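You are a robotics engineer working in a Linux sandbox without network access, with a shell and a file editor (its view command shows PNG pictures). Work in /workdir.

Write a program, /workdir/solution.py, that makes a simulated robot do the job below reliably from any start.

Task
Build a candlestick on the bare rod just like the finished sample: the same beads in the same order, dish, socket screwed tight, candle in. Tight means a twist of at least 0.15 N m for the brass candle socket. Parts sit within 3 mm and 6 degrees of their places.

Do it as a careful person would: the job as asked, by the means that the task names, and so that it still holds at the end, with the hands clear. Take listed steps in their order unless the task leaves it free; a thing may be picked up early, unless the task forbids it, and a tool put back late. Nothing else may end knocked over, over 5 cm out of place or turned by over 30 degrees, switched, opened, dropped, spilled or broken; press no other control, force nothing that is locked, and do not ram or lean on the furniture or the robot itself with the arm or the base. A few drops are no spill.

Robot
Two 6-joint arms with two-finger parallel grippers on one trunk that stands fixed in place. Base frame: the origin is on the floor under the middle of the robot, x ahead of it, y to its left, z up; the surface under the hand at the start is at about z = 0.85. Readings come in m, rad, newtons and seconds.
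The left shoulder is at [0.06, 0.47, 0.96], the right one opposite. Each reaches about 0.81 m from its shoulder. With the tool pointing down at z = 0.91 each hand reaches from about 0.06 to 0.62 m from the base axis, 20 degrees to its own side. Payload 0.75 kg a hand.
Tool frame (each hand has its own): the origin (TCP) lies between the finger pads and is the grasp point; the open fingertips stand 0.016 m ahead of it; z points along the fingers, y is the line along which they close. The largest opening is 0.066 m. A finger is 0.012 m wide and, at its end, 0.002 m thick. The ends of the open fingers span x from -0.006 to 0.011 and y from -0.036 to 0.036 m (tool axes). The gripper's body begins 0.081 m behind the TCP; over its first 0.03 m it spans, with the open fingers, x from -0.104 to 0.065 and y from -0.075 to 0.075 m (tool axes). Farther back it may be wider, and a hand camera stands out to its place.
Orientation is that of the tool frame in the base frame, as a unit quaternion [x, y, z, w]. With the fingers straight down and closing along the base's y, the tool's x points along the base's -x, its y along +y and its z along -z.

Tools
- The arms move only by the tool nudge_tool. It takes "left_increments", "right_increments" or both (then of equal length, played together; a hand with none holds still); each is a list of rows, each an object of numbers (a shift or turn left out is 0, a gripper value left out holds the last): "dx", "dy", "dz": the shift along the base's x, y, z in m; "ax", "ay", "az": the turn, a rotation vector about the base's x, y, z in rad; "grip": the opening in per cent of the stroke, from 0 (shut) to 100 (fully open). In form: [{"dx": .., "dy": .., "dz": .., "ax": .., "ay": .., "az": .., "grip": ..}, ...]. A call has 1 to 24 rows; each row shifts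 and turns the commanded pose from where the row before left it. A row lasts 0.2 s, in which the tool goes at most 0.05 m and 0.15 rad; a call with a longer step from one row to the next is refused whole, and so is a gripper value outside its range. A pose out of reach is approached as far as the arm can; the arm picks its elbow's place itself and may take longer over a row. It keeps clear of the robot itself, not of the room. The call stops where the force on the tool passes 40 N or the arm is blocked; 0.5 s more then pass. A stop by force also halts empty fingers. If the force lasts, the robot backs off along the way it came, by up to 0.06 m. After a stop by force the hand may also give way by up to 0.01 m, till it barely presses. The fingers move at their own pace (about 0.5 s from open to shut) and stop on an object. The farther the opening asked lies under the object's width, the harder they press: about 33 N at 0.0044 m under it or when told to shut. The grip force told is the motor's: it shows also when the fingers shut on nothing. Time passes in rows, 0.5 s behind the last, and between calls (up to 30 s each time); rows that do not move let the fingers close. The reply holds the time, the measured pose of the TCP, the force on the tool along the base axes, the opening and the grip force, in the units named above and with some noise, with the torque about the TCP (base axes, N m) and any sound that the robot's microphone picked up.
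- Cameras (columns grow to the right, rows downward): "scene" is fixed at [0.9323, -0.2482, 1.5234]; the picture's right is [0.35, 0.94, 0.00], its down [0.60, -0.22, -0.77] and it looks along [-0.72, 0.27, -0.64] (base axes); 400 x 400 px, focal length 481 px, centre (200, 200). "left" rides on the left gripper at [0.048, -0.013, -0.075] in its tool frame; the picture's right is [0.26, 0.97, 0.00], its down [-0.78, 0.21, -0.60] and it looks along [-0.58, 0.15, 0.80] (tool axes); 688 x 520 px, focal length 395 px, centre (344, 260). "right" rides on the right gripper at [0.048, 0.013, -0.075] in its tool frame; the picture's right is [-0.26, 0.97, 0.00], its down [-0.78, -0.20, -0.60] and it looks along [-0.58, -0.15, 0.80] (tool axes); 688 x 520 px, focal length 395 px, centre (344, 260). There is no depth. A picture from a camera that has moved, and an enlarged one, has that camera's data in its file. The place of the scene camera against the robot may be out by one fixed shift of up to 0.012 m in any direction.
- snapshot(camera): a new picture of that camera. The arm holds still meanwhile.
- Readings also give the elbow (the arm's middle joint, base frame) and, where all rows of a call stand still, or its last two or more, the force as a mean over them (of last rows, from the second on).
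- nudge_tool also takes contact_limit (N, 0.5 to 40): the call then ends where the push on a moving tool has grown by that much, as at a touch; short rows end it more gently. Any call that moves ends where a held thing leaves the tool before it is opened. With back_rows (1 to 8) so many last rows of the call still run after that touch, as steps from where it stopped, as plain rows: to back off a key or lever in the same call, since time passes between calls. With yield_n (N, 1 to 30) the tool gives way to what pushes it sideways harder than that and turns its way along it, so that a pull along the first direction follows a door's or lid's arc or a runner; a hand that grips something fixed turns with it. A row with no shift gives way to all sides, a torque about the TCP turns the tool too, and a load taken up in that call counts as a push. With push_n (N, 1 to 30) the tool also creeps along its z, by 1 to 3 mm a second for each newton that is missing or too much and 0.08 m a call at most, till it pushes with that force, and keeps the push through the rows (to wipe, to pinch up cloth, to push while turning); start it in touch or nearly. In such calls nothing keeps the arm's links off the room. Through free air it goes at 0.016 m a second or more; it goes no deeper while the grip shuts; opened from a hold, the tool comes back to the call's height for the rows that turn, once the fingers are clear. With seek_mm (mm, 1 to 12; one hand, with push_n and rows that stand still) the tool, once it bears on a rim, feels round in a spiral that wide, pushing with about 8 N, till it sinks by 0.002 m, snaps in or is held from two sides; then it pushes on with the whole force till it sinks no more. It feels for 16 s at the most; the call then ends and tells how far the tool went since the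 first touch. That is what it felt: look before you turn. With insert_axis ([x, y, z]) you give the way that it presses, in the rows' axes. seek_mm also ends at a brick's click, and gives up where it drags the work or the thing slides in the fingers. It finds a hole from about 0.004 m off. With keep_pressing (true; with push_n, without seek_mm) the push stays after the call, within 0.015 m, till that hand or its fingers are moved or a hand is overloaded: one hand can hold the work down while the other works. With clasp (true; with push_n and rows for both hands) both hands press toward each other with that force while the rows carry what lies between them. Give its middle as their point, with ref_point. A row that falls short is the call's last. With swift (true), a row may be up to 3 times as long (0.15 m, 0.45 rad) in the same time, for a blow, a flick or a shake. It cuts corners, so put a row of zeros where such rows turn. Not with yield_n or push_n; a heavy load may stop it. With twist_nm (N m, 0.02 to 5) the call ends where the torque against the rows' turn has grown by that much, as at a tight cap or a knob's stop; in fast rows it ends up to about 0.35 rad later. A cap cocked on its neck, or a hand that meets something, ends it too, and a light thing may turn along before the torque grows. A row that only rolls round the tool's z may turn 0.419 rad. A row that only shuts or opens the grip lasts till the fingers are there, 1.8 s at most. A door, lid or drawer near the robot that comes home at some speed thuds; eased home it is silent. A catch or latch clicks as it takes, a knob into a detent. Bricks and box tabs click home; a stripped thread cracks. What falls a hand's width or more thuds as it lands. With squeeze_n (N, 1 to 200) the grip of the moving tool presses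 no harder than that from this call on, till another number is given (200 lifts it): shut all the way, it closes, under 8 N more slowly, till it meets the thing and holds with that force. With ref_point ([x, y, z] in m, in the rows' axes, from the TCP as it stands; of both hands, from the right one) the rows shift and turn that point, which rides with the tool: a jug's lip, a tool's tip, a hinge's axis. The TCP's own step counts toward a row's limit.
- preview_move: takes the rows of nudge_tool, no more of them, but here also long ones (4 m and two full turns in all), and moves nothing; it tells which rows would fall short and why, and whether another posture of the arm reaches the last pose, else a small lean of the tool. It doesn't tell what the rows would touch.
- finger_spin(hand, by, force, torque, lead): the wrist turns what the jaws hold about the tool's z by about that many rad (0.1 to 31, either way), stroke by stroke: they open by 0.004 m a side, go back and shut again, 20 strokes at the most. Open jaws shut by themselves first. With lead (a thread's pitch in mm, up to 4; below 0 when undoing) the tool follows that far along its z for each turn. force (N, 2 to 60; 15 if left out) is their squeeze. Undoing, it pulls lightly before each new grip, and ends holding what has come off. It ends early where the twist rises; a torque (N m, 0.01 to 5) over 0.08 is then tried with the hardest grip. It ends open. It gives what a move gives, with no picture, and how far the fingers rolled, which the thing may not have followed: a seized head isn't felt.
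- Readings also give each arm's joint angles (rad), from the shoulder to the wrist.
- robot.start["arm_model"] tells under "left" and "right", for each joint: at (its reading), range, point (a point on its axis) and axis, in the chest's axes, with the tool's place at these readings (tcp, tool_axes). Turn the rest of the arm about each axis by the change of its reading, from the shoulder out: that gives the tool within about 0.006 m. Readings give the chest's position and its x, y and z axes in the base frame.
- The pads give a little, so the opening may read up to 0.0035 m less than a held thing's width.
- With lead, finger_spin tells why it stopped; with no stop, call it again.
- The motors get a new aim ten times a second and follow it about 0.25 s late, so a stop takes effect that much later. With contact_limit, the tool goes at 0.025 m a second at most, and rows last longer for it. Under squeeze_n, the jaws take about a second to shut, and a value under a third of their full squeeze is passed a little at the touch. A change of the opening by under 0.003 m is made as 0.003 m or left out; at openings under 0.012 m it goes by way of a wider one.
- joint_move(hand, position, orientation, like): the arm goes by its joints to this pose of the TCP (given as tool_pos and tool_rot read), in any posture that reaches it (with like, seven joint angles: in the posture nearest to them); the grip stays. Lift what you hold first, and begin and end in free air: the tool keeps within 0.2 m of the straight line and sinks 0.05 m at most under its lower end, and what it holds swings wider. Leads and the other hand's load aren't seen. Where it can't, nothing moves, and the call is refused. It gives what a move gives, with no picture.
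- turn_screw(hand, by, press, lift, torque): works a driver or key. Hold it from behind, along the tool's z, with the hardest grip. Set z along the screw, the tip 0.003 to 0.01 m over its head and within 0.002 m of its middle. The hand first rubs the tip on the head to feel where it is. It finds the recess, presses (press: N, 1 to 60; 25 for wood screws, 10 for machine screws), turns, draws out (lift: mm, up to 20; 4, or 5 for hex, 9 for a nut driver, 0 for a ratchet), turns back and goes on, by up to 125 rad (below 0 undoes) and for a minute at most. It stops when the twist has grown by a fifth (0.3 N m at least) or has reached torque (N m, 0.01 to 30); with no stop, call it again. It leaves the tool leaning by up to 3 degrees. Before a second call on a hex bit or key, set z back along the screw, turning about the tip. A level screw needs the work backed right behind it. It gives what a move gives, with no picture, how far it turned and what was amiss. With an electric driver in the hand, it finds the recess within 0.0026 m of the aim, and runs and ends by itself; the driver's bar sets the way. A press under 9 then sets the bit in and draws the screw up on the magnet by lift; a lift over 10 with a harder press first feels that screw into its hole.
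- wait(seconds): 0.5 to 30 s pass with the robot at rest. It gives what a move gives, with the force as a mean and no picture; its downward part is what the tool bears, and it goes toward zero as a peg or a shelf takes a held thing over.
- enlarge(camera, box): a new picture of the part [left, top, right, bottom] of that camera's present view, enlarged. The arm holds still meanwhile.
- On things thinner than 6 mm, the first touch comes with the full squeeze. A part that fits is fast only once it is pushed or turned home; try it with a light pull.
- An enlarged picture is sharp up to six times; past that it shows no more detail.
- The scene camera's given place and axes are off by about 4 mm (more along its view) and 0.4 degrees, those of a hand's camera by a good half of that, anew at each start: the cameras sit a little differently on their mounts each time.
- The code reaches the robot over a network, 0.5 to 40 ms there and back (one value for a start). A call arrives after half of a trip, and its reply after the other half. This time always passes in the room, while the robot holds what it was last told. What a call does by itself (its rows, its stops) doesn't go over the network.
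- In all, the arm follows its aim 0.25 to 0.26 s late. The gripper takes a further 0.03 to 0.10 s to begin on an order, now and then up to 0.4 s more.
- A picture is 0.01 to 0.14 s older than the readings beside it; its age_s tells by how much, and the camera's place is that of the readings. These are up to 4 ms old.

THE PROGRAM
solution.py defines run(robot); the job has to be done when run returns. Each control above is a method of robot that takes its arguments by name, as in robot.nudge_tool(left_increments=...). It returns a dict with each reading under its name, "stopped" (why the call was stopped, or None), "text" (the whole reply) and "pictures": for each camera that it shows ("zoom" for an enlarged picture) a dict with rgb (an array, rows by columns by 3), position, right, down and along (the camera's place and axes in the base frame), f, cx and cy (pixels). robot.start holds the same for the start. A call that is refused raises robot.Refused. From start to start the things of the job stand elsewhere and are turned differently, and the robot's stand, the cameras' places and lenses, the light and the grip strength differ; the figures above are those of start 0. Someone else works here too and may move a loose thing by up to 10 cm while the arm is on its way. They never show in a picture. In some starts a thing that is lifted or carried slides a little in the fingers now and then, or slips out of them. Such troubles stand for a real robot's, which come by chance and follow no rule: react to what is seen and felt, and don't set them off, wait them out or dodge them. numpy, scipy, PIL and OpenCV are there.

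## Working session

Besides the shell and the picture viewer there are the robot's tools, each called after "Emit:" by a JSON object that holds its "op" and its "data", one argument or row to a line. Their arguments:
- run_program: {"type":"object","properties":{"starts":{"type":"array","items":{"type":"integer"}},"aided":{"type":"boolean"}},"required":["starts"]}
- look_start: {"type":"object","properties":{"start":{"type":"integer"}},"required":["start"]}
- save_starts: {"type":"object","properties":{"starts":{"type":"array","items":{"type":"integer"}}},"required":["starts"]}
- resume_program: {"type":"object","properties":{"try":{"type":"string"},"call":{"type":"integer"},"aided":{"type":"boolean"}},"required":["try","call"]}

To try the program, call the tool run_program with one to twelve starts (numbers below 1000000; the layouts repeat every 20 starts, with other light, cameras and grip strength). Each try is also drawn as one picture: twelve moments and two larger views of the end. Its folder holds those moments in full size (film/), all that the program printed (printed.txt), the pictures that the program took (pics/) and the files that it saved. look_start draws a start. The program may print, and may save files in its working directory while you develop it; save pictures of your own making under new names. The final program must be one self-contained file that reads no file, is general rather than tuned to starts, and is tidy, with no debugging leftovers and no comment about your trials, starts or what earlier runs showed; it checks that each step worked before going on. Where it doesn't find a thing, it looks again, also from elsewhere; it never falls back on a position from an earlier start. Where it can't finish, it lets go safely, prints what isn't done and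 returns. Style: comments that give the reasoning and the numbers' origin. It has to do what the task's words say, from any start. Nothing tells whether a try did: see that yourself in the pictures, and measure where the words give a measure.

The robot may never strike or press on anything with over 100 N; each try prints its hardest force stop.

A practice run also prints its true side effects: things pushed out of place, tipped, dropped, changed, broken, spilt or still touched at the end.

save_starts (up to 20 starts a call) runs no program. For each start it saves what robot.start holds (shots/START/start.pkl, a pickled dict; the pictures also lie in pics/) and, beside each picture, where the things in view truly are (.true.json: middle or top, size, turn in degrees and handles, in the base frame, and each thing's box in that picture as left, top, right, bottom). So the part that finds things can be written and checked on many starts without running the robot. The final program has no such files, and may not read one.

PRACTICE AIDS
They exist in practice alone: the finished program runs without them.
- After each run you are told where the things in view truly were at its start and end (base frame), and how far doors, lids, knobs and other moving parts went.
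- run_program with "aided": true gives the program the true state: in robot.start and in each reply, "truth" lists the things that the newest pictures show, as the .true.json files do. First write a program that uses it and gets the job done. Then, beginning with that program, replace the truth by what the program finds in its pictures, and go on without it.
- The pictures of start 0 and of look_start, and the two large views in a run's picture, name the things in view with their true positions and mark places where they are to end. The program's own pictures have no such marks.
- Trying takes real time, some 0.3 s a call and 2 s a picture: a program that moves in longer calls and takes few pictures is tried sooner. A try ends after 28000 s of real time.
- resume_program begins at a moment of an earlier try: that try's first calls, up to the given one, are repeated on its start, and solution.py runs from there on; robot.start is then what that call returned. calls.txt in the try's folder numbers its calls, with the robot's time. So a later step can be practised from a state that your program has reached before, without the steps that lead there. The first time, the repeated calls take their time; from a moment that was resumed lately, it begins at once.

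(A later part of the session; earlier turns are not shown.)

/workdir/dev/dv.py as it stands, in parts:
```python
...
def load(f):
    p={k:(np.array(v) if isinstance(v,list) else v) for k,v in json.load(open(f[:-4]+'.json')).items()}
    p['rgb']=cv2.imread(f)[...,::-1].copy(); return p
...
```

Emit:
{"op": "run_program", "data": {
  "starts": [1040,2141,3242,4343,5444,6545,7646,8747,9848,10949]
}}

```text
start 1040: the program ran to its end; ended at 922 s after 739 calls; force stops 0; side effects: none; picture: runs/030_start1040/film.png
truly, at the start (base frame, m): candlestick foot middle [0.35, 0.022, 0.939], turned -86.0 degrees; teal cone bead middle [0.351, -0.186, 0.86], turned -40.0 degrees; yellow ball bead middle [0.26, 0.008, 0.863], turned 159.0 degrees; purple ring bead middle [0.457, -0.054, 0.857], turned -79.0 degrees; pink drum bead middle [0.312, 0.238, 0.861], turned -4.0 degrees; black disc bead middle [0.275, -0.088, 0.856], turned -93.0 degrees; orange spindle bead middle [0.323, 0.142, 0.86], turned -43.0 degrees; green ball bead middle [0.275, -0.231, 0.863], turned -159.0 degrees; grey drip dish middle [0.441, 0.135, 0.855], turned -88.0 degrees; cream candle middle [0.27, -0.177, 0.89], turned 46.0 degrees; brass candle socket middle [0.375, -0.306, 0.865], turned 119.0 degrees; blue ball bead middle [0.356, -0.08, 0.863], turned -90.0 degrees; finished sample candlestick middle [0.405, 0.256, 0.98], turned -83.0 degrees; candle block middle [0.438, -0.17, 0.862], turned -90.0 degrees; red ring bead middle [0.452, 0.03, 0.857], turned -90.0 degrees; clean paper cup middle [0.54, 0.095, 0.892], turned -125.0 degrees
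truly, at the end (base frame, m): candlestick foot middle [0.347, 0.024, 0.939], turned -86.0 degrees; teal cone bead middle [0.347, 0.024, 0.884], turned -68.0 degrees; yellow ball bead middle [0.347, 0.024, 0.907], turned -157.0 degrees; purple ring bead middle [0.347, 0.024, 0.927], turned -67.0 degrees; pink drum bead middle [0.347, 0.025, 0.945], turned -46.0 degrees; black disc bead middle [0.347, 0.025, 0.962], turned -90.0 degrees; orange spindle bead middle [0.347, 0.024, 0.978], turned -91.0 degrees; green ball bead middle [0.347, 0.025, 1.001], turned 169.0 degrees; grey drip dish middle [0.347, 0.025, 1.018], turned -134.0 degrees; cream candle middle [0.347, 0.024, 1.07], turned 61.0 degrees; brass candle socket middle [0.347, 0.024, 1.033], turned 70.0 degrees; finished sample candlestick middle [0.405, 0.256, 0.98], turned -83.0 degrees; candle block middle [0.438, -0.17, 0.862], turned -90.0 degrees; clean paper cup middle [0.54, 0.285, 0.892], turned -95.0 degrees; blue ball bead middle [0.356, -0.08, 0.863], turned -90.0 degrees; scale tare button middle [0.544, -0.235, 0.869], slid to -0.0 (shut 0.0, open 0.002)
truly, parts that move: scale tare button slides from 0 (shut) to 2 (open) mm: -0 at the start, -0 to -0 on the way, -0 at the end
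The teal bead is in place.
The yellow bead is in place.
The purple bead is in place.
The pink bead is in place.
Setback: it isn't where it was.
The black bead is in place.
The orange bead is in place.
The green bead is in place.
The dish is in place.
The socket is in place.
The candle is in place.
The socket is tight: at least 0.165 N m.

start 2141: the program ran to its end; ended at 967 s after 783 calls; force stops 0; side effects: none; picture: runs/030_start2141/film.png
truly, at the start (base frame, m): candlestick foot middle [0.335, 0.068, 0.939], turned -91.0 degrees; teal cone bead middle [0.429, -0.205, 0.86], turned -75.0 degrees; yellow ball bead middle [0.258, 0.221, 0.863], turned 102.0 degrees; purple ring bead middle [0.44, -0.031, 0.857], turned -84.0 degrees; pink drum bead middle [0.295, 0.29, 0.861], turned 147.0 degrees; black disc bead middle [0.288, -0.03, 0.856], turned -90.0 degrees; orange spindle bead middle [0.325, 0.162, 0.86], turned -95.0 degrees; green ball bead middle [0.378, -0.103, 0.863], turned -4.0 degrees; grey drip dish middle [0.433, 0.18, 0.855], turned -115.0 degrees; cream candle middle [0.282, -0.189, 0.89], turned 110.0 degrees; brass candle socket middle [0.332, -0.234, 0.865], turned 13.0 degrees; blue ball bead middle [0.356, -0.03, 0.863], turned -90.0 degrees; finished sample candlestick middle [0.419, 0.311, 0.98], turned -76.0 degrees; candle block middle [0.438, -0.12, 0.862], turned -90.0 degrees; red ring bead middle [0.452, 0.08, 0.857], turned -90.0 degrees; clean paper cup middle [0.55, 0.05, 0.892], turned -80.0 degrees
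truly, at the end (base frame, m): candlestick foot middle [0.334, 0.071, 0.939], turned -90.0 degrees; teal cone bead middle [0.334, 0.071, 0.884], turned -90.0 degrees; yellow ball bead middle [0.333, 0.072, 0.907], turned 80.0 degrees; purple ring bead middle [0.334, 0.071, 0.927], turned -105.0 degrees; pink drum bead middle [0.333, 0.072, 0.945], turned 68.0 degrees; black disc bead middle [0.334, 0.071, 0.962], turned -50.0 degrees; orange spindle bead middle [0.333, 0.071, 0.978], turned -64.0 degrees; green ball bead middle [0.334, 0.071, 1.001], turned 44.0 degrees; grey drip dish middle [0.333, 0.072, 1.018], turned -167.0 degrees; cream candle middle [0.334, 0.071, 1.07], turned 126.0 degrees; brass candle socket middle [0.334, 0.071, 1.033], turned -42.0 degrees; finished sample candlestick middle [0.419, 0.311, 0.98], turned -76.0 degrees; clean paper cup middle [0.54, 0.335, 0.892], turned -95.0 degrees; clean paper cup middle [0.55, 0.24, 0.892], turned -40.0 degrees; candle block middle [0.438, -0.12, 0.862], turned -90.0 degrees
truly, parts that move: scale tare button slides from 0 (shut) to 2 (open) mm: -0 at the start, -0 to -0 on the way, -0 at the end
The teal bead is in place.
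The yellow bead is in place.
The purple bead is in place.
The pink bead is in place.
The black bead is in place.
The orange bead is in place.
The green bead is in place.
The dish is in place.
The socket is in place.
The candle is in place.
The socket is tight: at least 0.189 N m.

start 3242: the program ran to its end; ended at 918 s after 732 calls; force stops 0; side effects: none; picture: runs/030_start3242/film.png
truly, at the start (base frame, m): candlestick foot middle [0.354, 0.037, 0.939], turned -87.0 degrees; teal cone bead middle [0.349, -0.198, 0.86], turned -87.0 degrees; yellow ball bead middle [0.287, 0.149, 0.863], turned -47.0 degrees; purple ring bead middle [0.44, -0.087, 0.857], turned 125.0 degrees; pink drum bead middle [0.249, 0.225, 0.861], turned -59.0 degrees; black disc bead middle [0.291, -0.069, 0.856], turned 178.0 degrees; orange spindle bead middle [0.355, 0.139, 0.86], turned -93.0 degrees; green ball bead middle [0.302, -0.315, 0.863], turned 63.0 degrees; grey drip dish middle [0.444, 0.141, 0.855], turned -89.0 degrees; cream candle middle [0.314, -0.128, 0.89], turned 7.0 degrees; brass candle socket middle [0.393, -0.266, 0.865], turned -164.0 degrees; blue ball bead middle [0.356, -0.08, 0.863], turned -90.0 degrees; finished sample candlestick middle [0.41, 0.256, 0.98], turned -85.0 degrees; red ring bead middle [0.452, 0.03, 0.857], turned -90.0 degrees; candle block middle [0.438, -0.17, 0.862], turned -90.0 degrees; clean paper cup middle [0.55, 0.0, 0.892], turned -80.0 degrees
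truly, at the end (base frame, m): candlestick foot middle [0.349, 0.042, 0.939], turned -86.0 degrees; teal cone bead middle [0.349, 0.042, 0.884], turned -140.0 degrees; yellow ball bead middle [0.349, 0.042, 0.907], turned -65.0 degrees; purple ring bead middle [0.349, 0.042, 0.927], turned 93.0 degrees; pink drum bead middle [0.349, 0.042, 0.945], turned -89.0 degrees; black disc bead middle [0.349, 0.043, 0.962], turned 163.0 degrees; orange spindle bead middle [0.349, 0.043, 0.978], turned -100.0 degrees; green ball bead middle [0.35, 0.043, 1.001], turned 47.0 degrees; grey drip dish middle [0.349, 0.043, 1.018], turned -136.0 degrees; cream candle middle [0.349, 0.043, 1.07], turned 9.0 degrees; brass candle socket middle [0.349, 0.042, 1.033], turned 147.0 degrees; finished sample candlestick middle [0.41, 0.256, 0.98], turned -85.0 degrees; candle block middle [0.438, -0.17, 0.862], turned -90.0 degrees; clean paper cup middle [0.54, 0.285, 0.892], turned -95.0 degrees; blue ball bead middle [0.356, -0.08, 0.863], turned -90.0 degrees; scale tare button middle [0.544, -0.235, 0.869], slid to -0.0 (shut 0.0, open 0.002)
truly, parts that move: scale tare button slides from 0 (shut) to 2 (open) mm: -0 at the start, -0 to -0 on the way, -0 at the end
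The teal bead is in place.
The yellow bead is in place.
The purple bead is in place.
The pink bead is in place.
The black bead is in place.
The orange bead is in place.
The green bead is in place.
The dish is in place.
The socket is in place.
The candle is in place.
The socket is tight: at least 0.166 N m.

start 4343: the program ran to its end; ended at 964 s after 771 calls; force stops 0; side effects: none; picture: runs/030_start4343/film.png
truly, at the start (base frame, m): candlestick foot middle [0.447, -0.078, 0.939], turned -95.0 degrees; teal cone bead middle [0.366, -0.271, 0.86], turned -92.0 degrees; yellow ball bead middle [0.405, 0.023, 0.863], turned -86.0 degrees; purple ring bead middle [0.546, -0.136, 0.857], turned -89.0 degrees; pink drum bead middle [0.383, 0.195, 0.861], turned -56.0 degrees; black disc bead middle [0.363, -0.181, 0.856], turned -87.0 degrees; orange spindle bead middle [0.381, 0.104, 0.86], turned 94.0 degrees; green ball bead middle [0.475, -0.38, 0.863], turned 102.0 degrees; grey drip dish middle [0.488, 0.035, 0.855], turned -103.0 degrees; cream candle middle [0.452, -0.246, 0.89], turned -72.0 degrees; brass candle socket middle [0.543, -0.413, 0.865], turned -52.0 degrees; finished sample candlestick middle [0.498, 0.14, 0.98], turned -87.0 degrees; red ring bead middle [0.552, -0.07, 0.857], turned -90.0 degrees; blue ball bead middle [0.456, -0.18, 0.863], turned -90.0 degrees; clean paper cup middle [0.64, 0.185, 0.892], turned -95.0 degrees; clean paper cup middle [0.65, 0.09, 0.892], turned -40.0 degrees
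truly, at the end (base frame, m): candlestick foot middle [0.446, -0.081, 0.939], turned -99.0 degrees; teal cone bead middle [0.446, -0.081, 0.884], turned -114.0 degrees; yellow ball bead middle [0.446, -0.081, 0.907], turned -58.0 degrees; purple ring bead middle [0.446, -0.082, 0.927], turned -110.0 degrees; pink drum bead middle [0.446, -0.081, 0.945], turned -48.0 degrees; black disc bead middle [0.446, -0.081, 0.962], turned -45.0 degrees; orange spindle bead middle [0.446, -0.081, 0.978], turned 75.0 degrees; green ball bead middle [0.446, -0.081, 1.001], turned 87.0 degrees; grey drip dish middle [0.446, -0.082, 1.018], turned 6.0 degrees; cream candle middle [0.446, -0.081, 1.07], turned -92.0 degrees; brass candle socket middle [0.446, -0.081, 1.033], turned -86.0 degrees; blue ball bead middle [0.456, -0.18, 0.863], turned -90.0 degrees; finished sample candlestick middle [0.498, 0.14, 0.98], turned -87.0 degrees; candle block middle [0.538, -0.27, 0.862], turned -90.0 degrees
truly, parts that move: scale tare button slides from 0 (shut) to 2 (open) mm: -0 at the start, -0 to -0 on the way, -0 at the end
Setback: it isn't where it was.
The teal bead is in place.
The yellow bead is in place.
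The purple bead is in place.
The pink bead is in place.
The black bead is in place.
The orange bead is in place.
The green bead is in place.
The dish is in place.
The socket is in place.
The candle is in place.
The socket is tight: at least 0.166 N m.

start 5444: the program ran to its end; ended at 1023 s after 795 calls; force stops 0; side effects: none; picture: runs/030_start5444/film.png
truly, at the start (base frame, m): candlestick foot middle [0.32, -0.03, 0.939], turned -97.0 degrees; teal cone bead middle [0.313, -0.348, 0.86], turned -11.0 degrees; yellow ball bead middle [0.274, 0.245, 0.863], turned 101.0 degrees; purple ring bead middle [0.471, -0.152, 0.857], turned -83.0 degrees; pink drum bead middle [0.379, 0.116, 0.861], turned 168.0 degrees; black disc bead middle [0.279, -0.136, 0.856], turned -93.0 degrees; orange spindle bead middle [0.292, 0.091, 0.86], turned -97.0 degrees; green ball bead middle [0.267, -0.213, 0.863], turned -6.0 degrees; grey drip dish middle [0.446, 0.101, 0.854], turned -4.0 degrees; cream candle middle [0.295, -0.274, 0.89], turned -43.0 degrees; brass candle socket middle [0.405, -0.297, 0.865], turned 151.0 degrees; blue ball bead middle [0.356, -0.13, 0.863], turned -90.0 degrees; finished sample candlestick middle [0.404, 0.215, 0.98], turned -75.0 degrees; candle block middle [0.438, -0.22, 0.862], turned -90.0 degrees; red ring bead middle [0.452, -0.02, 0.857], turned -90.0 degrees; clean paper cup middle [0.55, -0.05, 0.892], turned -80.0 degrees
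truly, at the end (base frame, m): candlestick foot middle [0.318, -0.033, 0.939], turned -99.0 degrees; teal cone bead middle [0.319, -0.034, 0.884], turned 3.0 degrees; yellow ball bead middle [0.319, -0.033, 0.907], turned 57.0 degrees; purple ring bead middle [0.318, -0.034, 0.927], turned -81.0 degrees; pink drum bead middle [0.318, -0.033, 0.945], turned 97.0 degrees; black disc bead middle [0.318, -0.033, 0.962], turned -42.0 degrees; orange spindle bead middle [0.318, -0.033, 0.978], turned -73.0 degrees; green ball bead middle [0.318, -0.033, 1.001], turned 43.0 degrees; grey drip dish middle [0.318, -0.033, 1.018], turned -80.0 degrees; cream candle middle [0.318, -0.033, 1.07], turned -58.0 degrees; brass candle socket middle [0.318, -0.033, 1.033], turned 100.0 degrees; finished sample candlestick middle [0.404, 0.215, 0.98], turned -75.0 degrees; candle block middle [0.438, -0.22, 0.862], turned -90.0 degrees; blue ball bead middle [0.356, -0.13, 0.863], turned -90.0 degrees; scale tare button middle [0.544, -0.285, 0.869], slid to -0.0 (shut 0.0, open 0.002); clean paper cup middle [0.54, 0.235, 0.892], turned -95.0 degrees
truly, parts that move: scale tare button slides from 0 (shut) to 2 (open) mm: -0 at the start, -0 to -0 on the way, -0 at the end
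The teal bead is in place.
The yellow bead is in place.
The purple bead is in place.
The pink bead is in place.
The black bead is in place.
The orange bead is in place.
The green bead is in place.
The dish is in place.
The socket is in place.
The candle is in place.
The socket is tight: at least 0.167 N m.

start 6545: the program ran to its end; ended at 983 s after 769 calls; force stops 0; side effects: none; picture: runs/030_start6545/film.png
truly, at the start (base frame, m): candlestick foot middle [0.399, -0.013, 0.939], turned -88.0 degrees; teal cone bead middle [0.403, -0.217, 0.86], turned -94.0 degrees; yellow ball bead middle [0.308, 0.111, 0.863], turned 101.0 degrees; purple ring bead middle [0.497, -0.132, 0.857], turned 38.0 degrees; pink drum bead middle [0.322, 0.177, 0.861], turned 158.0 degrees; black disc bead middle [0.321, -0.129, 0.856], turned 95.0 degrees; orange spindle bead middle [0.379, 0.088, 0.86], turned -77.0 degrees; green ball bead middle [0.481, -0.317, 0.863], turned -12.0 degrees; grey drip dish middle [0.475, 0.101, 0.855], turned -102.0 degrees; cream candle middle [0.319, -0.279, 0.89], turned 117.0 degrees; brass candle socket middle [0.382, -0.295, 0.865], turned -65.0 degrees; finished sample candlestick middle [0.422, 0.211, 0.98], turned -81.0 degrees; blue ball bead middle [0.406, -0.13, 0.863], turned -90.0 degrees; candle block middle [0.488, -0.22, 0.862], turned -90.0 degrees; red ring bead middle [0.502, -0.02, 0.857], turned -90.0 degrees; clean paper cup middle [0.59, 0.235, 0.892], turned -95.0 degrees
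truly, at the end (base frame, m): candlestick foot middle [0.396, -0.016, 0.939], turned -92.0 degrees; teal cone bead middle [0.396, -0.016, 0.884], turned -4.0 degrees; yellow ball bead middle [0.396, -0.017, 0.907], turned 101.0 degrees; purple ring bead middle [0.396, -0.016, 0.927], turned 36.0 degrees; pink drum bead middle [0.396, -0.016, 0.945], turned 109.0 degrees; black disc bead middle [0.396, -0.016, 0.962], turned 101.0 degrees; orange spindle bead middle [0.396, -0.017, 0.978], turned -120.0 degrees; green ball bead middle [0.396, -0.016, 1.001], turned -26.0 degrees; grey drip dish middle [0.396, -0.017, 1.018], turned -128.0 degrees; cream candle middle [0.396, -0.016, 1.07], turned 100.0 degrees; brass candle socket middle [0.396, -0.017, 1.033], turned -138.0 degrees; finished sample candlestick middle [0.422, 0.211, 0.98], turned -81.0 degrees; candle block middle [0.488, -0.22, 0.862], turned -90.0 degrees; blue ball bead middle [0.406, -0.13, 0.863], turned -90.0 degrees
truly, parts that move: scale tare button slides from 0 (shut) to 2 (open) mm: -0 at the start, -0 to -0 on the way, -0 at the end
The teal bead is in place.
The yellow bead is in place.
The purple bead is in place.
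The pink bead is in place.
The black bead is in place.
The orange bead is in place.
The green bead is in place.
The dish is in place.
The socket is in place.
The candle is in place.
The socket is tight: at least 0.177 N m.

start 7646: the program ran to its end; ended at 1090 s after 874 calls; force stops 0; side effects: none; picture: runs/030_start7646/film.png
truly, at the start (base frame, m): candlestick foot middle [0.445, 0.08, 0.939], turned -90.0 degrees; teal cone bead middle [0.427, -0.1, 0.86], turned 12.0 degrees; yellow ball bead middle [0.359, 0.053, 0.863], turned -134.0 degrees; purple ring bead middle [0.376, 0.204, 0.857], turned -1.0 degrees; pink drum bead middle [0.407, 0.274, 0.861], turned -7.0 degrees; black disc bead middle [0.397, -0.026, 0.856], turned -91.0 degrees; orange spindle bead middle [0.448, 0.189, 0.86], turned -75.0 degrees; green ball bead middle [0.544, -0.25, 0.863], turned -71.0 degrees; grey drip dish middle [0.534, 0.193, 0.855], turned -89.0 degrees; cream candle middle [0.398, -0.217, 0.89], turned 15.0 degrees; brass candle socket middle [0.428, -0.162, 0.865], turned 29.0 degrees; finished sample candlestick middle [0.509, 0.31, 0.98], turned -77.0 degrees; blue ball bead middle [0.456, -0.03, 0.863], turned -90.0 degrees; red ring bead middle [0.552, 0.08, 0.857], turned -90.0 degrees; candle block middle [0.538, -0.12, 0.862], turned -90.0 degrees; clean paper cup middle [0.64, 0.145, 0.892], turned -125.0 degrees
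truly, at the end (base frame, m): candlestick foot middle [0.446, 0.079, 0.939], turned -96.0 degrees; teal cone bead middle [0.446, 0.079, 0.884], turned 18.0 degrees; yellow ball bead middle [0.446, 0.079, 0.907], turned -149.0 degrees; purple ring bead middle [0.446, 0.079, 0.927], turned -40.0 degrees; pink drum bead middle [0.447, 0.079, 0.945], turned -62.0 degrees; black disc bead middle [0.446, 0.079, 0.962], turned -114.0 degrees; orange spindle bead middle [0.446, 0.079, 0.978], turned -127.0 degrees; green ball bead middle [0.446, 0.079, 1.001], turned -82.0 degrees; grey drip dish middle [0.446, 0.079, 1.018], turned -131.0 degrees; cream candle middle [0.447, 0.079, 1.07], turned -21.0 degrees; brass candle socket middle [0.446, 0.079, 1.033], turned 14.0 degrees; finished sample candlestick middle [0.509, 0.31, 0.98], turned -77.0 degrees
truly, parts that move: scale tare button slides from 0 (shut) to 2 (open) mm: -0 at the start, -0 to -0 on the way, -0 at the end
The teal bead is in place.
The yellow bead is in place.
The purple bead is in place.
Setback: stopped in row 5 (left hand): the held thing left the tool; the commanded pose is now the measured one.
The pink bead is in place.
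The black bead is in place.
The orange bead is in place.
The green bead is in place.
The dish is in place.
The socket is in place.
The candle is in place.
The socket is tight: at least 0.168 N m.

start 8747: the program ran to its end; ended at 1180 s after 962 calls; force stops 0; side effects: none; picture: runs/030_start8747/film.png
truly, at the start (base frame, m): candlestick foot middle [0.406, -0.045, 0.939], turned -94.0 degrees; teal cone bead middle [0.357, -0.311, 0.86], turned -25.0 degrees; yellow ball bead middle [0.399, 0.051, 0.863], turned 32.0 degrees; purple ring bead middle [0.473, -0.158, 0.857], turned -100.0 degrees; pink drum bead middle [0.503, 0.06, 0.861], turned -13.0 degrees; black disc bead middle [0.35, -0.189, 0.856], turned -88.0 degrees; orange spindle bead middle [0.303, -0.109, 0.86], turned 108.0 degrees; green ball bead middle [0.504, -0.342, 0.863], turned -44.0 degrees; grey drip dish middle [0.306, 0.162, 0.854], turned 88.0 degrees; cream candle middle [0.454, -0.429, 0.89], turned -119.0 degrees; brass candle socket middle [0.329, -0.458, 0.865], turned -165.0 degrees; finished sample candlestick middle [0.45, 0.166, 0.98], turned -76.0 degrees; blue ball bead middle [0.406, -0.18, 0.863], turned -90.0 degrees; candle block middle [0.488, -0.27, 0.862], turned -90.0 degrees; red ring bead middle [0.502, -0.07, 0.857], turned -90.0 degrees; clean paper cup middle [0.6, 0.09, 0.892], turned -40.0 degrees
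truly, at the end (base frame, m): candlestick foot middle [0.403, -0.07, 0.939], turned -119.0 degrees; teal cone bead middle [0.402, -0.07, 0.884], turned -52.0 degrees; yellow ball bead middle [0.402, -0.07, 0.907], turned -23.0 degrees; purple ring bead middle [0.402, -0.07, 0.927], turned -118.0 degrees; pink drum bead middle [0.402, -0.07, 0.945], turned -103.0 degrees; black disc bead middle [0.402, -0.07, 0.962], turned -47.0 degrees; orange spindle bead middle [0.402, -0.07, 0.978], turned 92.0 degrees; green ball bead middle [0.402, -0.07, 1.001], turned 40.0 degrees; grey drip dish middle [0.402, -0.07, 1.018], turned 63.0 degrees; cream candle middle [0.323, 0.075, 0.89], turned -106.0 degrees; brass candle socket middle [0.403, -0.07, 1.033], turned -148.0 degrees; finished sample candlestick middle [0.45, 0.166, 0.98], turned -76.0 degrees; blue ball bead middle [0.406, -0.18, 0.863], turned -90.0 degrees; candle block middle [0.488, -0.27, 0.862], turned -90.0 degrees
truly, parts that move: scale tare button slides from 0 (shut) to 2 (open) mm: -0 at the start, -0 to -0 on the way, -0 at the end
The teal bead is in place.
The yellow bead is in place.
Setback: it isn't where it was.
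The purple bead is in place.
The pink bead is in place.
The black bead is in place.
The orange bead is in place.
The green bead is in place.
The dish is in place.
The socket is in place.
Setback: the candlestick isn't where it was.
Setback: the candlestick isn't where it was.
Setback: the candlestick isn't where it was.
Setback: the candlestick isn't where it was.
Setback: the candlestick isn't where it was.
Setback: the candlestick isn't where it was.
Setback: the candlestick isn't where it was.
Setback: the candlestick isn't where it was.
Setback: the candlestick isn't where it was.
Setback: the candlestick isn't where it was.
Stopped: the candlestick isn't where it was. Not done: candle.
The socket is tight: at least 0.177 N m.

start 9848: the program ran to its end; ended at 1017 s after 821 calls; force stops 0; side effects: none; picture: runs/030_start9848/film.png
truly, at the start (base frame, m): candlestick foot middle [0.405, -0.032, 0.939], turned -95.0 degrees; teal cone bead middle [0.327, -0.287, 0.86], turned -30.0 degrees; yellow ball bead middle [0.317, 0.106, 0.863], turned -129.0 degrees; purple ring bead middle [0.474, -0.134, 0.857], turned -86.0 degrees; pink drum bead middle [0.318, 0.187, 0.861], turned -104.0 degrees; black disc bead middle [0.303, 0.014, 0.856], turned 1.0 degrees; orange spindle bead middle [0.406, 0.08, 0.86], turned -94.0 degrees; green ball bead middle [0.39, -0.384, 0.863], turned 0.0 degrees; grey drip dish middle [0.487, 0.076, 0.855], turned -82.0 degrees; cream candle middle [0.335, -0.168, 0.89], turned -72.0 degrees; brass candle socket middle [0.371, -0.222, 0.865], turned -99.0 degrees; blue ball bead middle [0.406, -0.13, 0.863], turned -90.0 degrees; finished sample candlestick middle [0.443, 0.188, 0.98], turned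 -83.0 degrees; candle block middle [0.488, -0.22, 0.862], turned -90.0 degrees; red ring bead middle [0.502, -0.02, 0.857], turned -90.0 degrees; clean paper cup middle [0.59, 0.045, 0.892], turned -125.0 degrees
truly, at the end (base frame, m): candlestick foot middle [0.402, -0.04, 0.939], turned -102.0 degrees; teal cone bead middle [0.402, -0.041, 0.884], turned -41.0 degrees; yellow ball bead middle [0.402, -0.041, 0.907], turned -128.0 degrees; purple ring bead middle [0.402, -0.041, 0.927], turned -132.0 degrees; pink drum bead middle [0.403, -0.04, 0.945], turned -158.0 degrees; black disc bead middle [0.403, -0.04, 0.962], turned 16.0 degrees; orange spindle bead middle [0.403, -0.04, 0.978], turned -143.0 degrees; green ball bead middle [0.403, -0.04, 1.001], turned -11.0 degrees; grey drip dish middle [0.403, -0.041, 1.018], turned -112.0 degrees; cream candle middle [0.403, -0.04, 1.07], turned -103.0 degrees; brass candle socket middle [0.402, -0.04, 1.033], turned -174.0 degrees; finished sample candlestick middle [0.443, 0.188, 0.98], turned -83.0 degrees; blue ball bead middle [0.406, -0.13, 0.863], turned -90.0 degrees; candle block middle [0.488, -0.22, 0.862], turned -90.0 degrees
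truly, parts that move: scale tare button slides from 0 (shut) to 2 (open) mm: -0 at the start, -0 to -0 on the way, -0 at the end
The teal bead is in place.
The yellow bead is in place.
The purple bead is in place.
The pink bead is in place.
The black bead is in place.
The orange bead is in place.
The green bead is in place.
The dish is in place.
The socket is in place.
The candle is in place.
The socket is tight: at least 0.161 N m.

start 10949: the program ran to its end; ended at 935 s after 748 calls; force stops 0; side effects: none; picture: runs/030_start10949/film.png
truly, at the start (base frame, m): candlestick foot middle [0.303, 0.098, 0.939], turned 9.0 degrees; teal cone bead middle [0.36, -0.174, 0.86], turned -18.0 degrees; yellow ball bead middle [0.298, 0.207, 0.863], turned -8.0 degrees; purple ring bead middle [0.421, -0.015, 0.857], turned -65.0 degrees; pink drum bead middle [0.29, 0.326, 0.861], turned 28.0 degrees; black disc bead middle [0.278, -0.003, 0.856], turned -86.0 degrees; orange spindle bead middle [0.361, 0.201, 0.86], turned -97.0 degrees; green ball bead middle [0.278, -0.139, 0.863], turned -131.0 degrees; grey drip dish middle [0.438, 0.2, 0.855], turned -93.0 degrees; cream candle middle [0.277, -0.277, 0.89], turned 55.0 degrees; brass candle socket middle [0.334, -0.105, 0.865], turned -121.0 degrees; finished sample candlestick middle [0.405, 0.301, 0.98], turned -86.0 degrees; steel plate middle [0.583, -0.453, 0.864], turned -90.0 degrees; steel plate middle [0.583, -0.452, 0.86], turned -90.0 degrees; clean paper cup middle [0.54, 0.335, 0.892], turned -95.0 degrees; clean paper cup middle [0.55, 0.24, 0.892], turned -40.0 degrees
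truly, at the end (base frame, m): candlestick foot middle [0.302, 0.099, 0.939], turned 9.0 degrees; teal cone bead middle [0.302, 0.099, 0.884], turned -57.0 degrees; yellow ball bead middle [0.301, 0.099, 0.907], turned -39.0 degrees; purple ring bead middle [0.301, 0.098, 0.927], turned -14.0 degrees; pink drum bead middle [0.301, 0.099, 0.945], turned -15.0 degrees; black disc bead middle [0.301, 0.099, 0.962], turned -83.0 degrees; orange spindle bead middle [0.301, 0.099, 0.978], turned -139.0 degrees; green ball bead middle [0.301, 0.099, 1.001], turned -136.0 degrees; grey drip dish middle [0.301, 0.099, 1.018], turned 166.0 degrees; cream candle middle [0.302, 0.099, 1.07], turned 45.0 degrees; brass candle socket middle [0.302, 0.099, 1.033], turned -165.0 degrees; finished sample candlestick middle [0.405, 0.301, 0.98], turned -86.0 degrees; clean paper cup middle [0.54, 0.335, 0.892], turned -95.0 degrees; candle block middle [0.438, -0.12, 0.862], turned -90.0 degrees; clean paper cup middle [0.55, 0.24, 0.892], turned -40.0 degrees
truly, parts that move: scale tare button slides from 0 (shut) to 2 (open) mm: -0 at the start, -0 to -0 on the way, -0 at the end
The teal bead is in place.
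The yellow bead is in place.
The purple bead is in place.
The pink bead is in place.
Setback: it isn't where it was.
The black bead is in place.
The orange bead is in place.
The green bead is in place.
The dish is in place.
The socket is in place.
The candle is in place.
The socket is tight: at least 0.176 N m.
```

```bash
cd /workdir; ls runs/030_start8747/pics/*.png | sort -t/ -k4 -n | tail -75 | xargs -n1 basename | tr '\n' ' '; sed -n 1,6p dev/last.py | head -3; python3 dev/last.py '030_start8747' -16 4 380
```

```text
586_right.png 604_right.png 619_right.png 637_right.png 654_right.png 672_right.png 689_right.png 707_right.png 722_right.png 734_right.png 754_right.png 769_right.png 792_right.png 804_right.png 813_right.png 820_scene.png 825_right.png 826_scene.png 843_right.png 844_zoom.png 846_scene.png 847_zoom.png 848_scene.png 852_right.png 853_zoom.png 855_scene.png 856_zoom.png 857_scene.png 861_right.png 862_zoom.png 864_scene.png 865_zoom.png 866_scene.png 869_right.png 878_right.png 879_scene.png 891_right.png 892_zoom.png 895_scene.png 896_zoom.png 897_scene.png 901_right.png 902_zoom.png 904_scene.png 905_zoom.png 906_scene.png 910_right.png 911_zoom.png 913_scene.png 914_zoom.png 915_scene.png 918_right.png 927_right.png 928_scene.png 941_right.png 942_zoom.png 944_scene.png 945_zoom.png 946_scene.png 950_right.png 951_zoom.png 953_scene.png 954_zoom.png 955_scene.png 959_right.png 960_zoom.png 962_scene.png 963_zoom.png 964_scene.png 967_right.png 975_right.png 976_scene.png 990_right.png 991_zoom.png 996_right.png exec(open('/workdir/dev/dv.py').read())
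import sys
d=sorted(glob.glob('/workdir/runs/'+sys.argv[1]))[-1]; fs=sorted(glob.glob(d+'/pics/*.png'))
```

View /workdir/dev/m.png

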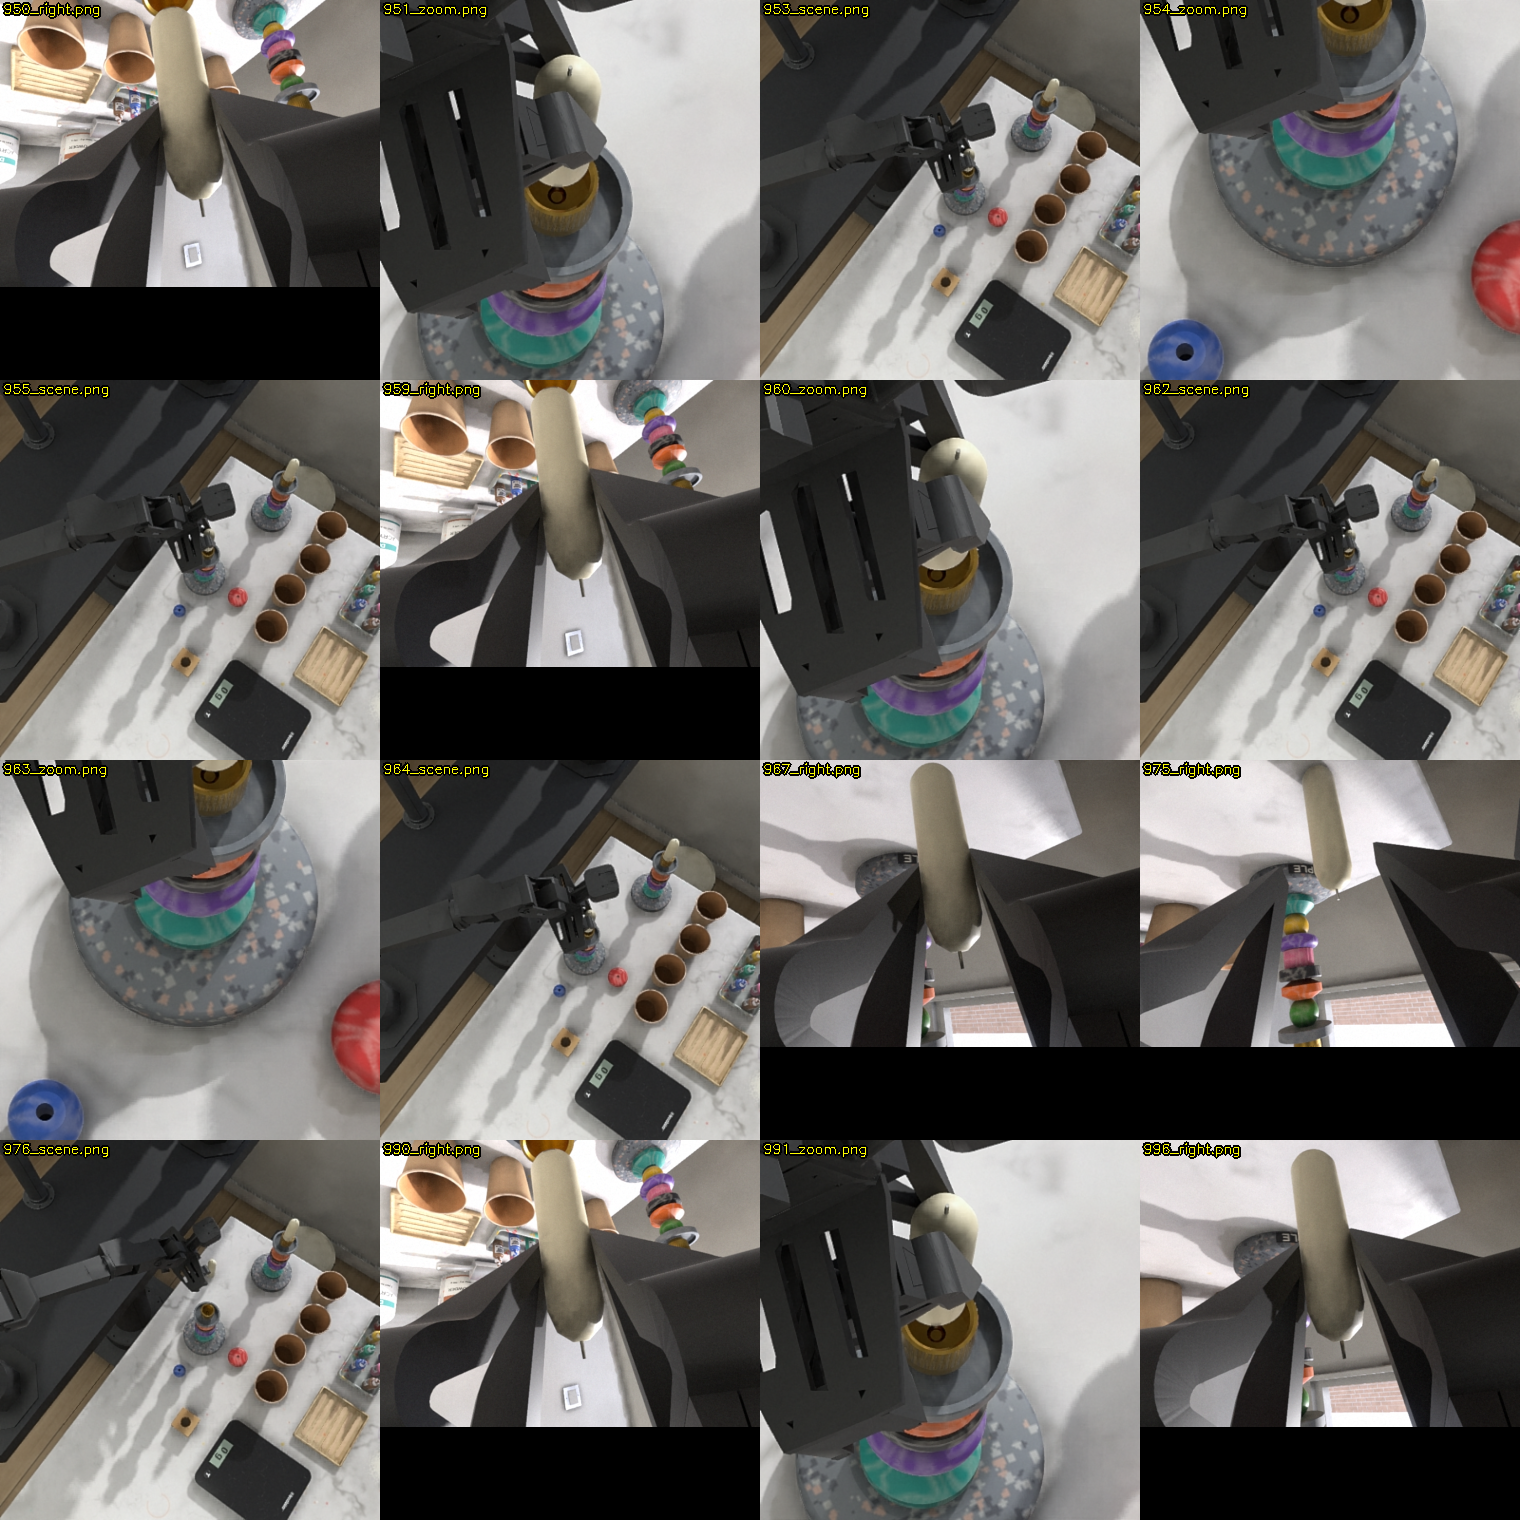

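```bash
cd /workdir; python3 - <<'E'
import glob,json,numpy as np
S={}
for f in glob.glob('runs/*_start*/pics/*_scene.json')+glob.glob('shots/*/pics/000_scene.json'):
    s=int(f.split('start')[1].split('/')[0]) if f.startswith('runs') else int(f.split('/')[1])
    if s in S: continue
    S[s]=json.load(open(f))
for s in sorted(S):
    j=S[s]; a=np.array(j['along'])
    print(s,np.round(j['position'],2),'el %.0f az %.0f f %.0f'%(np.degrees(np.arcsin(-a[2])),np.degrees(np.arctan2(a[1],-a[0])),j['f']),end=' | ')
E
echo; for d in runs/02[3-9]_*; do grep -A4 -E "^pick candle" $d/log.txt | tail -4 | grep "part sup" | cut -c1-60 | tr '\n' ' '; grep -E "^pick candle" $d/log.txt | tail -1 | cut -c12-45 | tr '\n' ' '; echo $(basename $d); done | grep part
```

```text
0 [ 0.93 -0.25  1.52] el 40 az 20 f 481 | 1 [ 0.98 -0.16  1.48] el 37 az 17 f 474 | 2 [ 0.88 -0.49  1.42] el 32 az 39 f 501 | 3 [ 0.85 -0.37  1.69] el 57 az 32 f 495 | 4 [ 0.96 -0.42  1.48] el 35 az 29 f 490 | 5 [ 1.03 -0.11  1.48] el 37 az 4 f 485 | 6 [ 0.91 -0.28  1.6 ] el 50 az 35 f 504 | 7 [ 1.03 -0.29  1.57] el 42 az 13 f 448 | 8 [ 1.05 -0.41  1.92] el 51 az 25 f 550 | 9 [ 0.78 -0.34  1.76] el 55 az 30 f 396 | 10 [ 0.83 -0.27  1.63] el 48 az 24 f 486 | 11 [ 0.82 -0.29  1.67] el 53 az 34 f 462 | 12 [ 0.8  -0.31  1.64] el 54 az 29 f 489 | 13 [ 0.95 -0.39  1.45] el 35 az 24 f 484 | 14 [ 1.06 -0.29  1.61] el 41 az 16 f 372 | 15 [ 0.95 -0.36  1.95] el 54 az 26 f 550 | 16 [ 0.79 -0.43  1.67] el 54 az 39 f 519 | 17 [ 0.89 -0.06  1.65] el 52 az 12 f 526 | 18 [ 0.99 -0.11  1.51] el 40 az 5 f 490 | 19 [ 0.87 -0.07  1.67] el 53 az -1 f 476 | 20 [ 0.86 -0.18  1.62] el 50 az 16 f 483 | 21 [ 0.98 -0.15  1.48] el 37 az 16 f 474 | 22 [ 0.91 -0.32  1.52] el 40 az 26 f 472 | 25 [ 0.92 -0.19  1.59] el 48 az 14 f 514 | 27 [ 1.02 -0.32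  1.56] el 42 az 15 f 446 | 28 [ 0.9  -0.24  1.63] el 49 az 16 f 482 | 29 [ 0.81 -0.35  1.71] el 49 az 37 f 537 | 34 [ 0.87 -0.04  1.7 ] el 56 az 6 f 476 | 35 [ 0.89 -0.1   1.59] el 47 az 4 f 493 | 36 [ 0.86 -0.53  1.55] el 43 az 40 f 526 | 38 [ 0.82 -0.17  1.65] el 57 az 15 f 498 | 39 [ 0.83 -0.3   1.66] el 53 az 26 f 476 | 1040 [ 0.83 -0.32  1.59] el 47 az 31 f 519 | 2141 [ 0.98 -0.1   1.49] el 37 az 12 f 475 | 3242 [ 0.95 -0.12  1.55] el 43 az 8 f 474 | 4343 [ 1.04 -0.75  1.55] el 35 az 31 f 349 | 5444 [ 0.91 -0.29  1.62] el 46 az 21 f 487 | 6545 [ 0.82 -0.29  1.64] el 55 az 29 f 536 | 7646 [ 1.01 -0.04  1.57] el 46 az 6 f 454 | 8747 [ 0.52 -0.31  1.85] el 74 az 55 f 430 | 9848 [ 0.97 -0.32  1.54] el 40 az 21 f 479 | 10949 [-0.32 -0.28  1.56] el 37 az 164 f 354 | 
   part sup 0.95 seen 1.00 top sup 1.00 seen 0.25 [ 0.1  0.5    part sup 1.00 seen 0.48 top sup 0.94 seen 0.78 [-1.3  0.2  right yaw 0.98 tilt 0.60 [ 347.2  023_start12
   part sup 0.92 seen 1.00 top sup 1.00 seen 0.07 [0.5 0.4 0    part sup 0.99 seen 0.61 top sup 0.84 seen 0.83 [ 0.3  0.5  right yaw 1.25 tilt 0.80 [ 403.   023_start14
   part sup 0.91 seen 1.00 top sup 0.96 seen 0.25 [-0.1  0.1    part sup 0.98 seen 0.45 top sup 0.96 seen 0.75 [ 0.6  0.8  left yaw -1.09 tilt 0.60 [ 275.   023_start15
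   part sup 0.79 seen 1.00 top sup 0.77 seen 0.28 [ 1.3  0.6    part sup 1.00 seen 0.60 top sup 0.98 seen 0.77 [-0.5  0.7  right yaw 0.76 tilt 0.60 [ 458.2  023_start16
   part sup 0.94 seen 1.00 top sup 1.00 seen 0.20 [-0.5 -0.     part sup 1.00 seen 0.45 top sup 0.92 seen 0.88 [-1.2 -0.4  right yaw -0.16 tilt 0.60 [ 388.4 023_start18
   part sup 0.86 seen 1.00 top sup 0.96 seen 0.25 [-0.3 -0.2  right yaw 1.30 tilt 0.60 [ 293.4  023_start4
   part sup 0.86 seen 1.00 top sup 0.88 seen 0.06 [-1.3  0.6    part sup 1.00 seen 0.65 top sup 0.90 seen 0.76 [-0.7  1.   right yaw 1.34 tilt 0.80 [ 271.7  023_start9
   part sup 0.94 seen 1.00 top sup 0.95 seen 0.20 [-0.2  0.2    part sup 1.00 seen 0.45 top sup 0.95 seen 0.86 [-1.4  0.2  right yaw -0.16 tilt 0.60 [ 388.1 024_start18
   part sup 0.93 seen 1.00 top sup 1.00 seen 0.21 [ 0.5  0.5    part sup 1.00 seen 0.45 top sup 0.88 seen 0.76 [-0.8  0.4  right yaw 1.12 tilt 0.60 [ 452.5  024_start3
   part sup 0.88 seen 1.00 top sup 1.00 seen 0.25 [ 0.   0.3    part sup 1.00 seen 0.62 top sup 0.93 seen 0.95 [-0.7  0.8  right yaw 1.30 tilt 0.60 [ 293.6  024_start4
   part sup 0.91 seen 1.00 top sup 1.00 seen 0.18 [-0.4 -0.1    part sup 0.99 seen 0.64 top sup 0.97 seen 0.81 [-0.9 -0.5  right yaw 1.34 tilt 0.70 [ 271.3  024_start9
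   part sup 0.94 seen 1.00 top sup 0.96 seen 0.24 [ 0.2 -0.     part sup 1.00 seen 0.44 top sup 0.90 seen 0.91 [-1.2 -0.8  right yaw -0.16 tilt 0.60 [ 388.3 025_start18
   part sup 0.83 seen 1.00 top sup 1.00 seen 0.24 [-1.4  0.1    part sup 1.00 seen 0.56 top sup 0.92 seen 1.00 [-2.1  0.6  right yaw 1.30 tilt 0.60 [ 293.3  025_start4
   part sup 0.84 seen 1.00 top sup 1.00 seen 0.19 [ 0.3  0.     part sup 1.00 seen 0.53 top sup 0.88 seen 0.84 [ 1.   0.9  left yaw -1.01 tilt 0.60 [401.1 - 025_start6
   part sup 0.90 seen 1.00 top sup 1.00 seen 0.09 [-1.3 -0.3    part sup 1.00 seen 0.67 top sup 0.93 seen 0.78 [-1.2 -0.1  right yaw 1.34 tilt 0.80 [ 271.5  025_start9
   part sup 0.93 seen 1.00 top sup 1.00 seen 0.25 [ 0.4  0.5    part sup 1.00 seen 0.51 top sup 0.94 seen 0.78 [-1.2  0.3  right yaw 0.98 tilt 0.60 [ 347.2  026_start12
   part sup 0.89 seen 1.00 top sup 1.00 seen 0.23 [0.2 0.  0    part sup 0.96 seen 0.45 top sup 1.00 seen 0.78 [ 1.2 -0.1  left yaw -0.94 tilt 0.60 [ 275.7  026_start15
   part sup 0.95 seen 1.00 top sup 1.00 seen 0.20 [ 0.  -0.2    part sup 1.00 seen 0.45 top sup 0.93 seen 0.87 [-1.2 -0.3  right yaw -0.16 tilt 0.60 [ 388.3 026_start18
   part sup 0.93 seen 1.00 top sup 1.00 seen 0.22 [ 0.2 -0.3    part sup 1.00 seen 0.45 top sup 0.92 seen 0.77 [-0.8  0.   right yaw 1.12 tilt 0.60 [ 452.6  026_start3
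   part sup 0.89 seen 1.00 top sup 1.00 seen 0.25 [ 0.   0.4    part sup 1.00 seen 0.66 top sup 0.93 seen 1.00 [-0.9  0.9  right yaw 1.30 tilt 0.60 [ 293.5  026_start4
   part sup 0.93 seen 0.97 top sup 0.00 seen 0.00 [ 0.  0. -  right yaw 1.28 tilt -0.47 [ 327.1 027_start5
   part sup 0.96 seen 0.93 top sup 0.00 seen 0.00 [0. 0. 0.]    part sup 1.00 seen 0.66 top sup 1.00 seen 0.85 [ 0.3  0.1  right yaw -1.05 tilt -0.47 [ 324. 028_start0
   part sup 0.94 seen 1.00 top sup 1.00 seen 0.25 [ 0.3  0.4    part sup 0.96 seen 0.45 top sup 0.93 seen 0.86 [-1.4 -0.3  right yaw -0.16 tilt 0.60 [ 388.1 029_start18
   part sup 0.89 seen 1.00 top sup 1.00 seen 0.23 [-0.4  0.     part sup 0.98 seen 0.44 top sup 0.85 seen 0.87 [-1.6  0.8  left yaw -1.01 tilt 0.60 [ 320.1  029_start22
   part sup 0.97 seen 1.00 top sup 1.00 seen 0.23 [ 0.2  0.4    part sup 1.00 seen 0.46 top sup 0.91 seen 0.81 [ 1.2  0.8  right yaw 1.24 tilt 0.60 [ 316.1  029_start25
   part sup 0.96 seen 1.00 top sup 1.00 seen 0.15 [ 0.3  0.4    part sup 1.00 seen 0.40 top sup 0.91 seen 0.75 [-0.6  0.9  right yaw 1.12 tilt 0.60 [ 452.7  029_start3
   part sup 0.86 seen 1.00 top sup 1.00 seen 0.24 [-0.3  0.2    part sup 1.00 seen 0.60 top sup 0.94 seen 0.91 [-1.   0.7  right yaw 1.30 tilt 0.60 [ 293.2  029_start4
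   part sup 0.92 seen 1.00 top sup 1.00 seen 0.15 [-0.5  0.2    part sup 0.98 seen 0.51 top sup 0.94 seen 0.81 [ 0.6  1.2  left yaw -0.86 tilt 0.60 [399.  - 029_start6
```

Emit:
{"op": "save_starts", "data": {
  "starts": [100,201,302,403,504,605,706,807,908,1009,20010,30111,40212,50313,60414,70515,80616,90717,100818,200919]
}}

```text
shots/100: start.pkl, pics/000_scene.true.json, pics/000_right.true.json, pics/000_left.true.json
shots/201: start.pkl, pics/000_scene.true.json, pics/000_right.true.json, pics/000_left.true.json
shots/302: start.pkl, pics/000_scene.true.json, pics/000_right.true.json, pics/000_left.true.json
shots/403: start.pkl, pics/000_scene.true.json, pics/000_right.true.json, pics/000_left.true.json
shots/504: start.pkl, pics/000_scene.true.json, pics/000_right.true.json, pics/000_left.true.json
shots/605: start.pkl, pics/000_scene.true.json, pics/000_right.true.json, pics/000_left.true.json
shots/706: start.pkl, pics/000_scene.true.json, pics/000_right.true.json, pics/000_left.true.json
shots/807: start.pkl, pics/000_scene.true.json, pics/000_right.true.json, pics/000_left.true.json
shots/908: start.pkl, pics/000_scene.true.json, pics/000_right.true.json, pics/000_left.true.json
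shots/1009: start.pkl, pics/000_scene.true.json, pics/000_right.true.json, pics/000_left.true.json
shots/20010: start.pkl, pics/000_scene.true.json, pics/000_right.true.json, pics/000_left.true.json
shots/30111: start.pkl, pics/000_scene.true.json, pics/000_right.true.json, pics/000_left.true.json
shots/40212: start.pkl, pics/000_scene.true.json, pics/000_right.true.json, pics/000_left.true.json
shots/50313: start.pkl, pics/000_scene.true.json, pics/000_right.true.json, pics/000_left.true.json
shots/60414: start.pkl, pics/000_scene.true.json, pics/000_right.true.json, pics/000_left.true.json
shots/70515: start.pkl, pics/000_scene.true.json, pics/000_right.true.json, pics/000_left.true.json
shots/80616: start.pkl, pics/000_scene.true.json, pics/000_right.true.json, pics/000_left.true.json
shots/90717: start.pkl, pics/000_scene.true.json, pics/000_right.true.json, pics/000_left.true.json
shots/100818: start.pkl, pics/000_scene.true.json, pics/000_right.true.json, pics/000_left.true.json
shots/200919: start.pkl, pics/000_scene.true.json, pics/000_right.true.json, pics/000_left.true.json
```

Emit:
{"op": "save_starts", "data": {
  "starts": [311000,322101,333202,344303,355404,366505,377606,388707,399808,410909,521010,532111,543212,554313,565414,576515,587616,598717,609818,720919]
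}}

```text
shots/311000: start.pkl, pics/000_scene.true.json, pics/000_right.true.json, pics/000_left.true.json
shots/322101: start.pkl, pics/000_scene.true.json, pics/000_right.true.json, pics/000_left.true.json
shots/333202: start.pkl, pics/000_scene.true.json, pics/000_right.true.json, pics/000_left.true.json
shots/344303: start.pkl, pics/000_scene.true.json, pics/000_right.true.json, pics/000_left.true.json
shots/355404: start.pkl, pics/000_scene.true.json, pics/000_right.true.json, pics/000_left.true.json
shots/366505: start.pkl, pics/000_scene.true.json, pics/000_right.true.json, pics/000_left.true.json
shots/377606: start.pkl, pics/000_scene.true.json, pics/000_right.true.json, pics/000_left.true.json
shots/388707: start.pkl, pics/000_scene.true.json, pics/000_right.true.json, pics/000_left.true.json
shots/399808: start.pkl, pics/000_scene.true.json, pics/000_right.true.json, pics/000_left.true.json
shots/410909: start.pkl, pics/000_scene.true.json, pics/000_right.true.json, pics/000_left.true.json
shots/521010: start.pkl, pics/000_scene.true.json, pics/000_right.true.json, pics/000_left.true.json
shots/532111: start.pkl, pics/000_scene.true.json, pics/000_right.true.json, pics/000_left.true.json
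shots/543212: start.pkl, pics/000_scene.true.json, pics/000_right.true.json, pics/000_left.true.json
shots/554313: start.pkl, pics/000_scene.true.json, pics/000_right.true.json, pics/000_left.true.json
shots/565414: start.pkl, pics/000_scene.true.json, pics/000_right.true.json, pics/000_left.true.json
shots/576515: start.pkl, pics/000_scene.true.json, pics/000_right.true.json, pics/000_left.true.json
shots/587616: start.pkl, pics/000_scene.true.json, pics/000_right.true.json, pics/000_left.true.json
shots/598717: start.pkl, pics/000_scene.true.json, pics/000_right.true.json, pics/000_left.true.json
shots/609818: start.pkl, pics/000_scene.true.json, pics/000_right.true.json, pics/000_left.true.json
shots/720919: start.pkl, pics/000_scene.true.json, pics/000_right.true.json, pics/000_left.true.json
```

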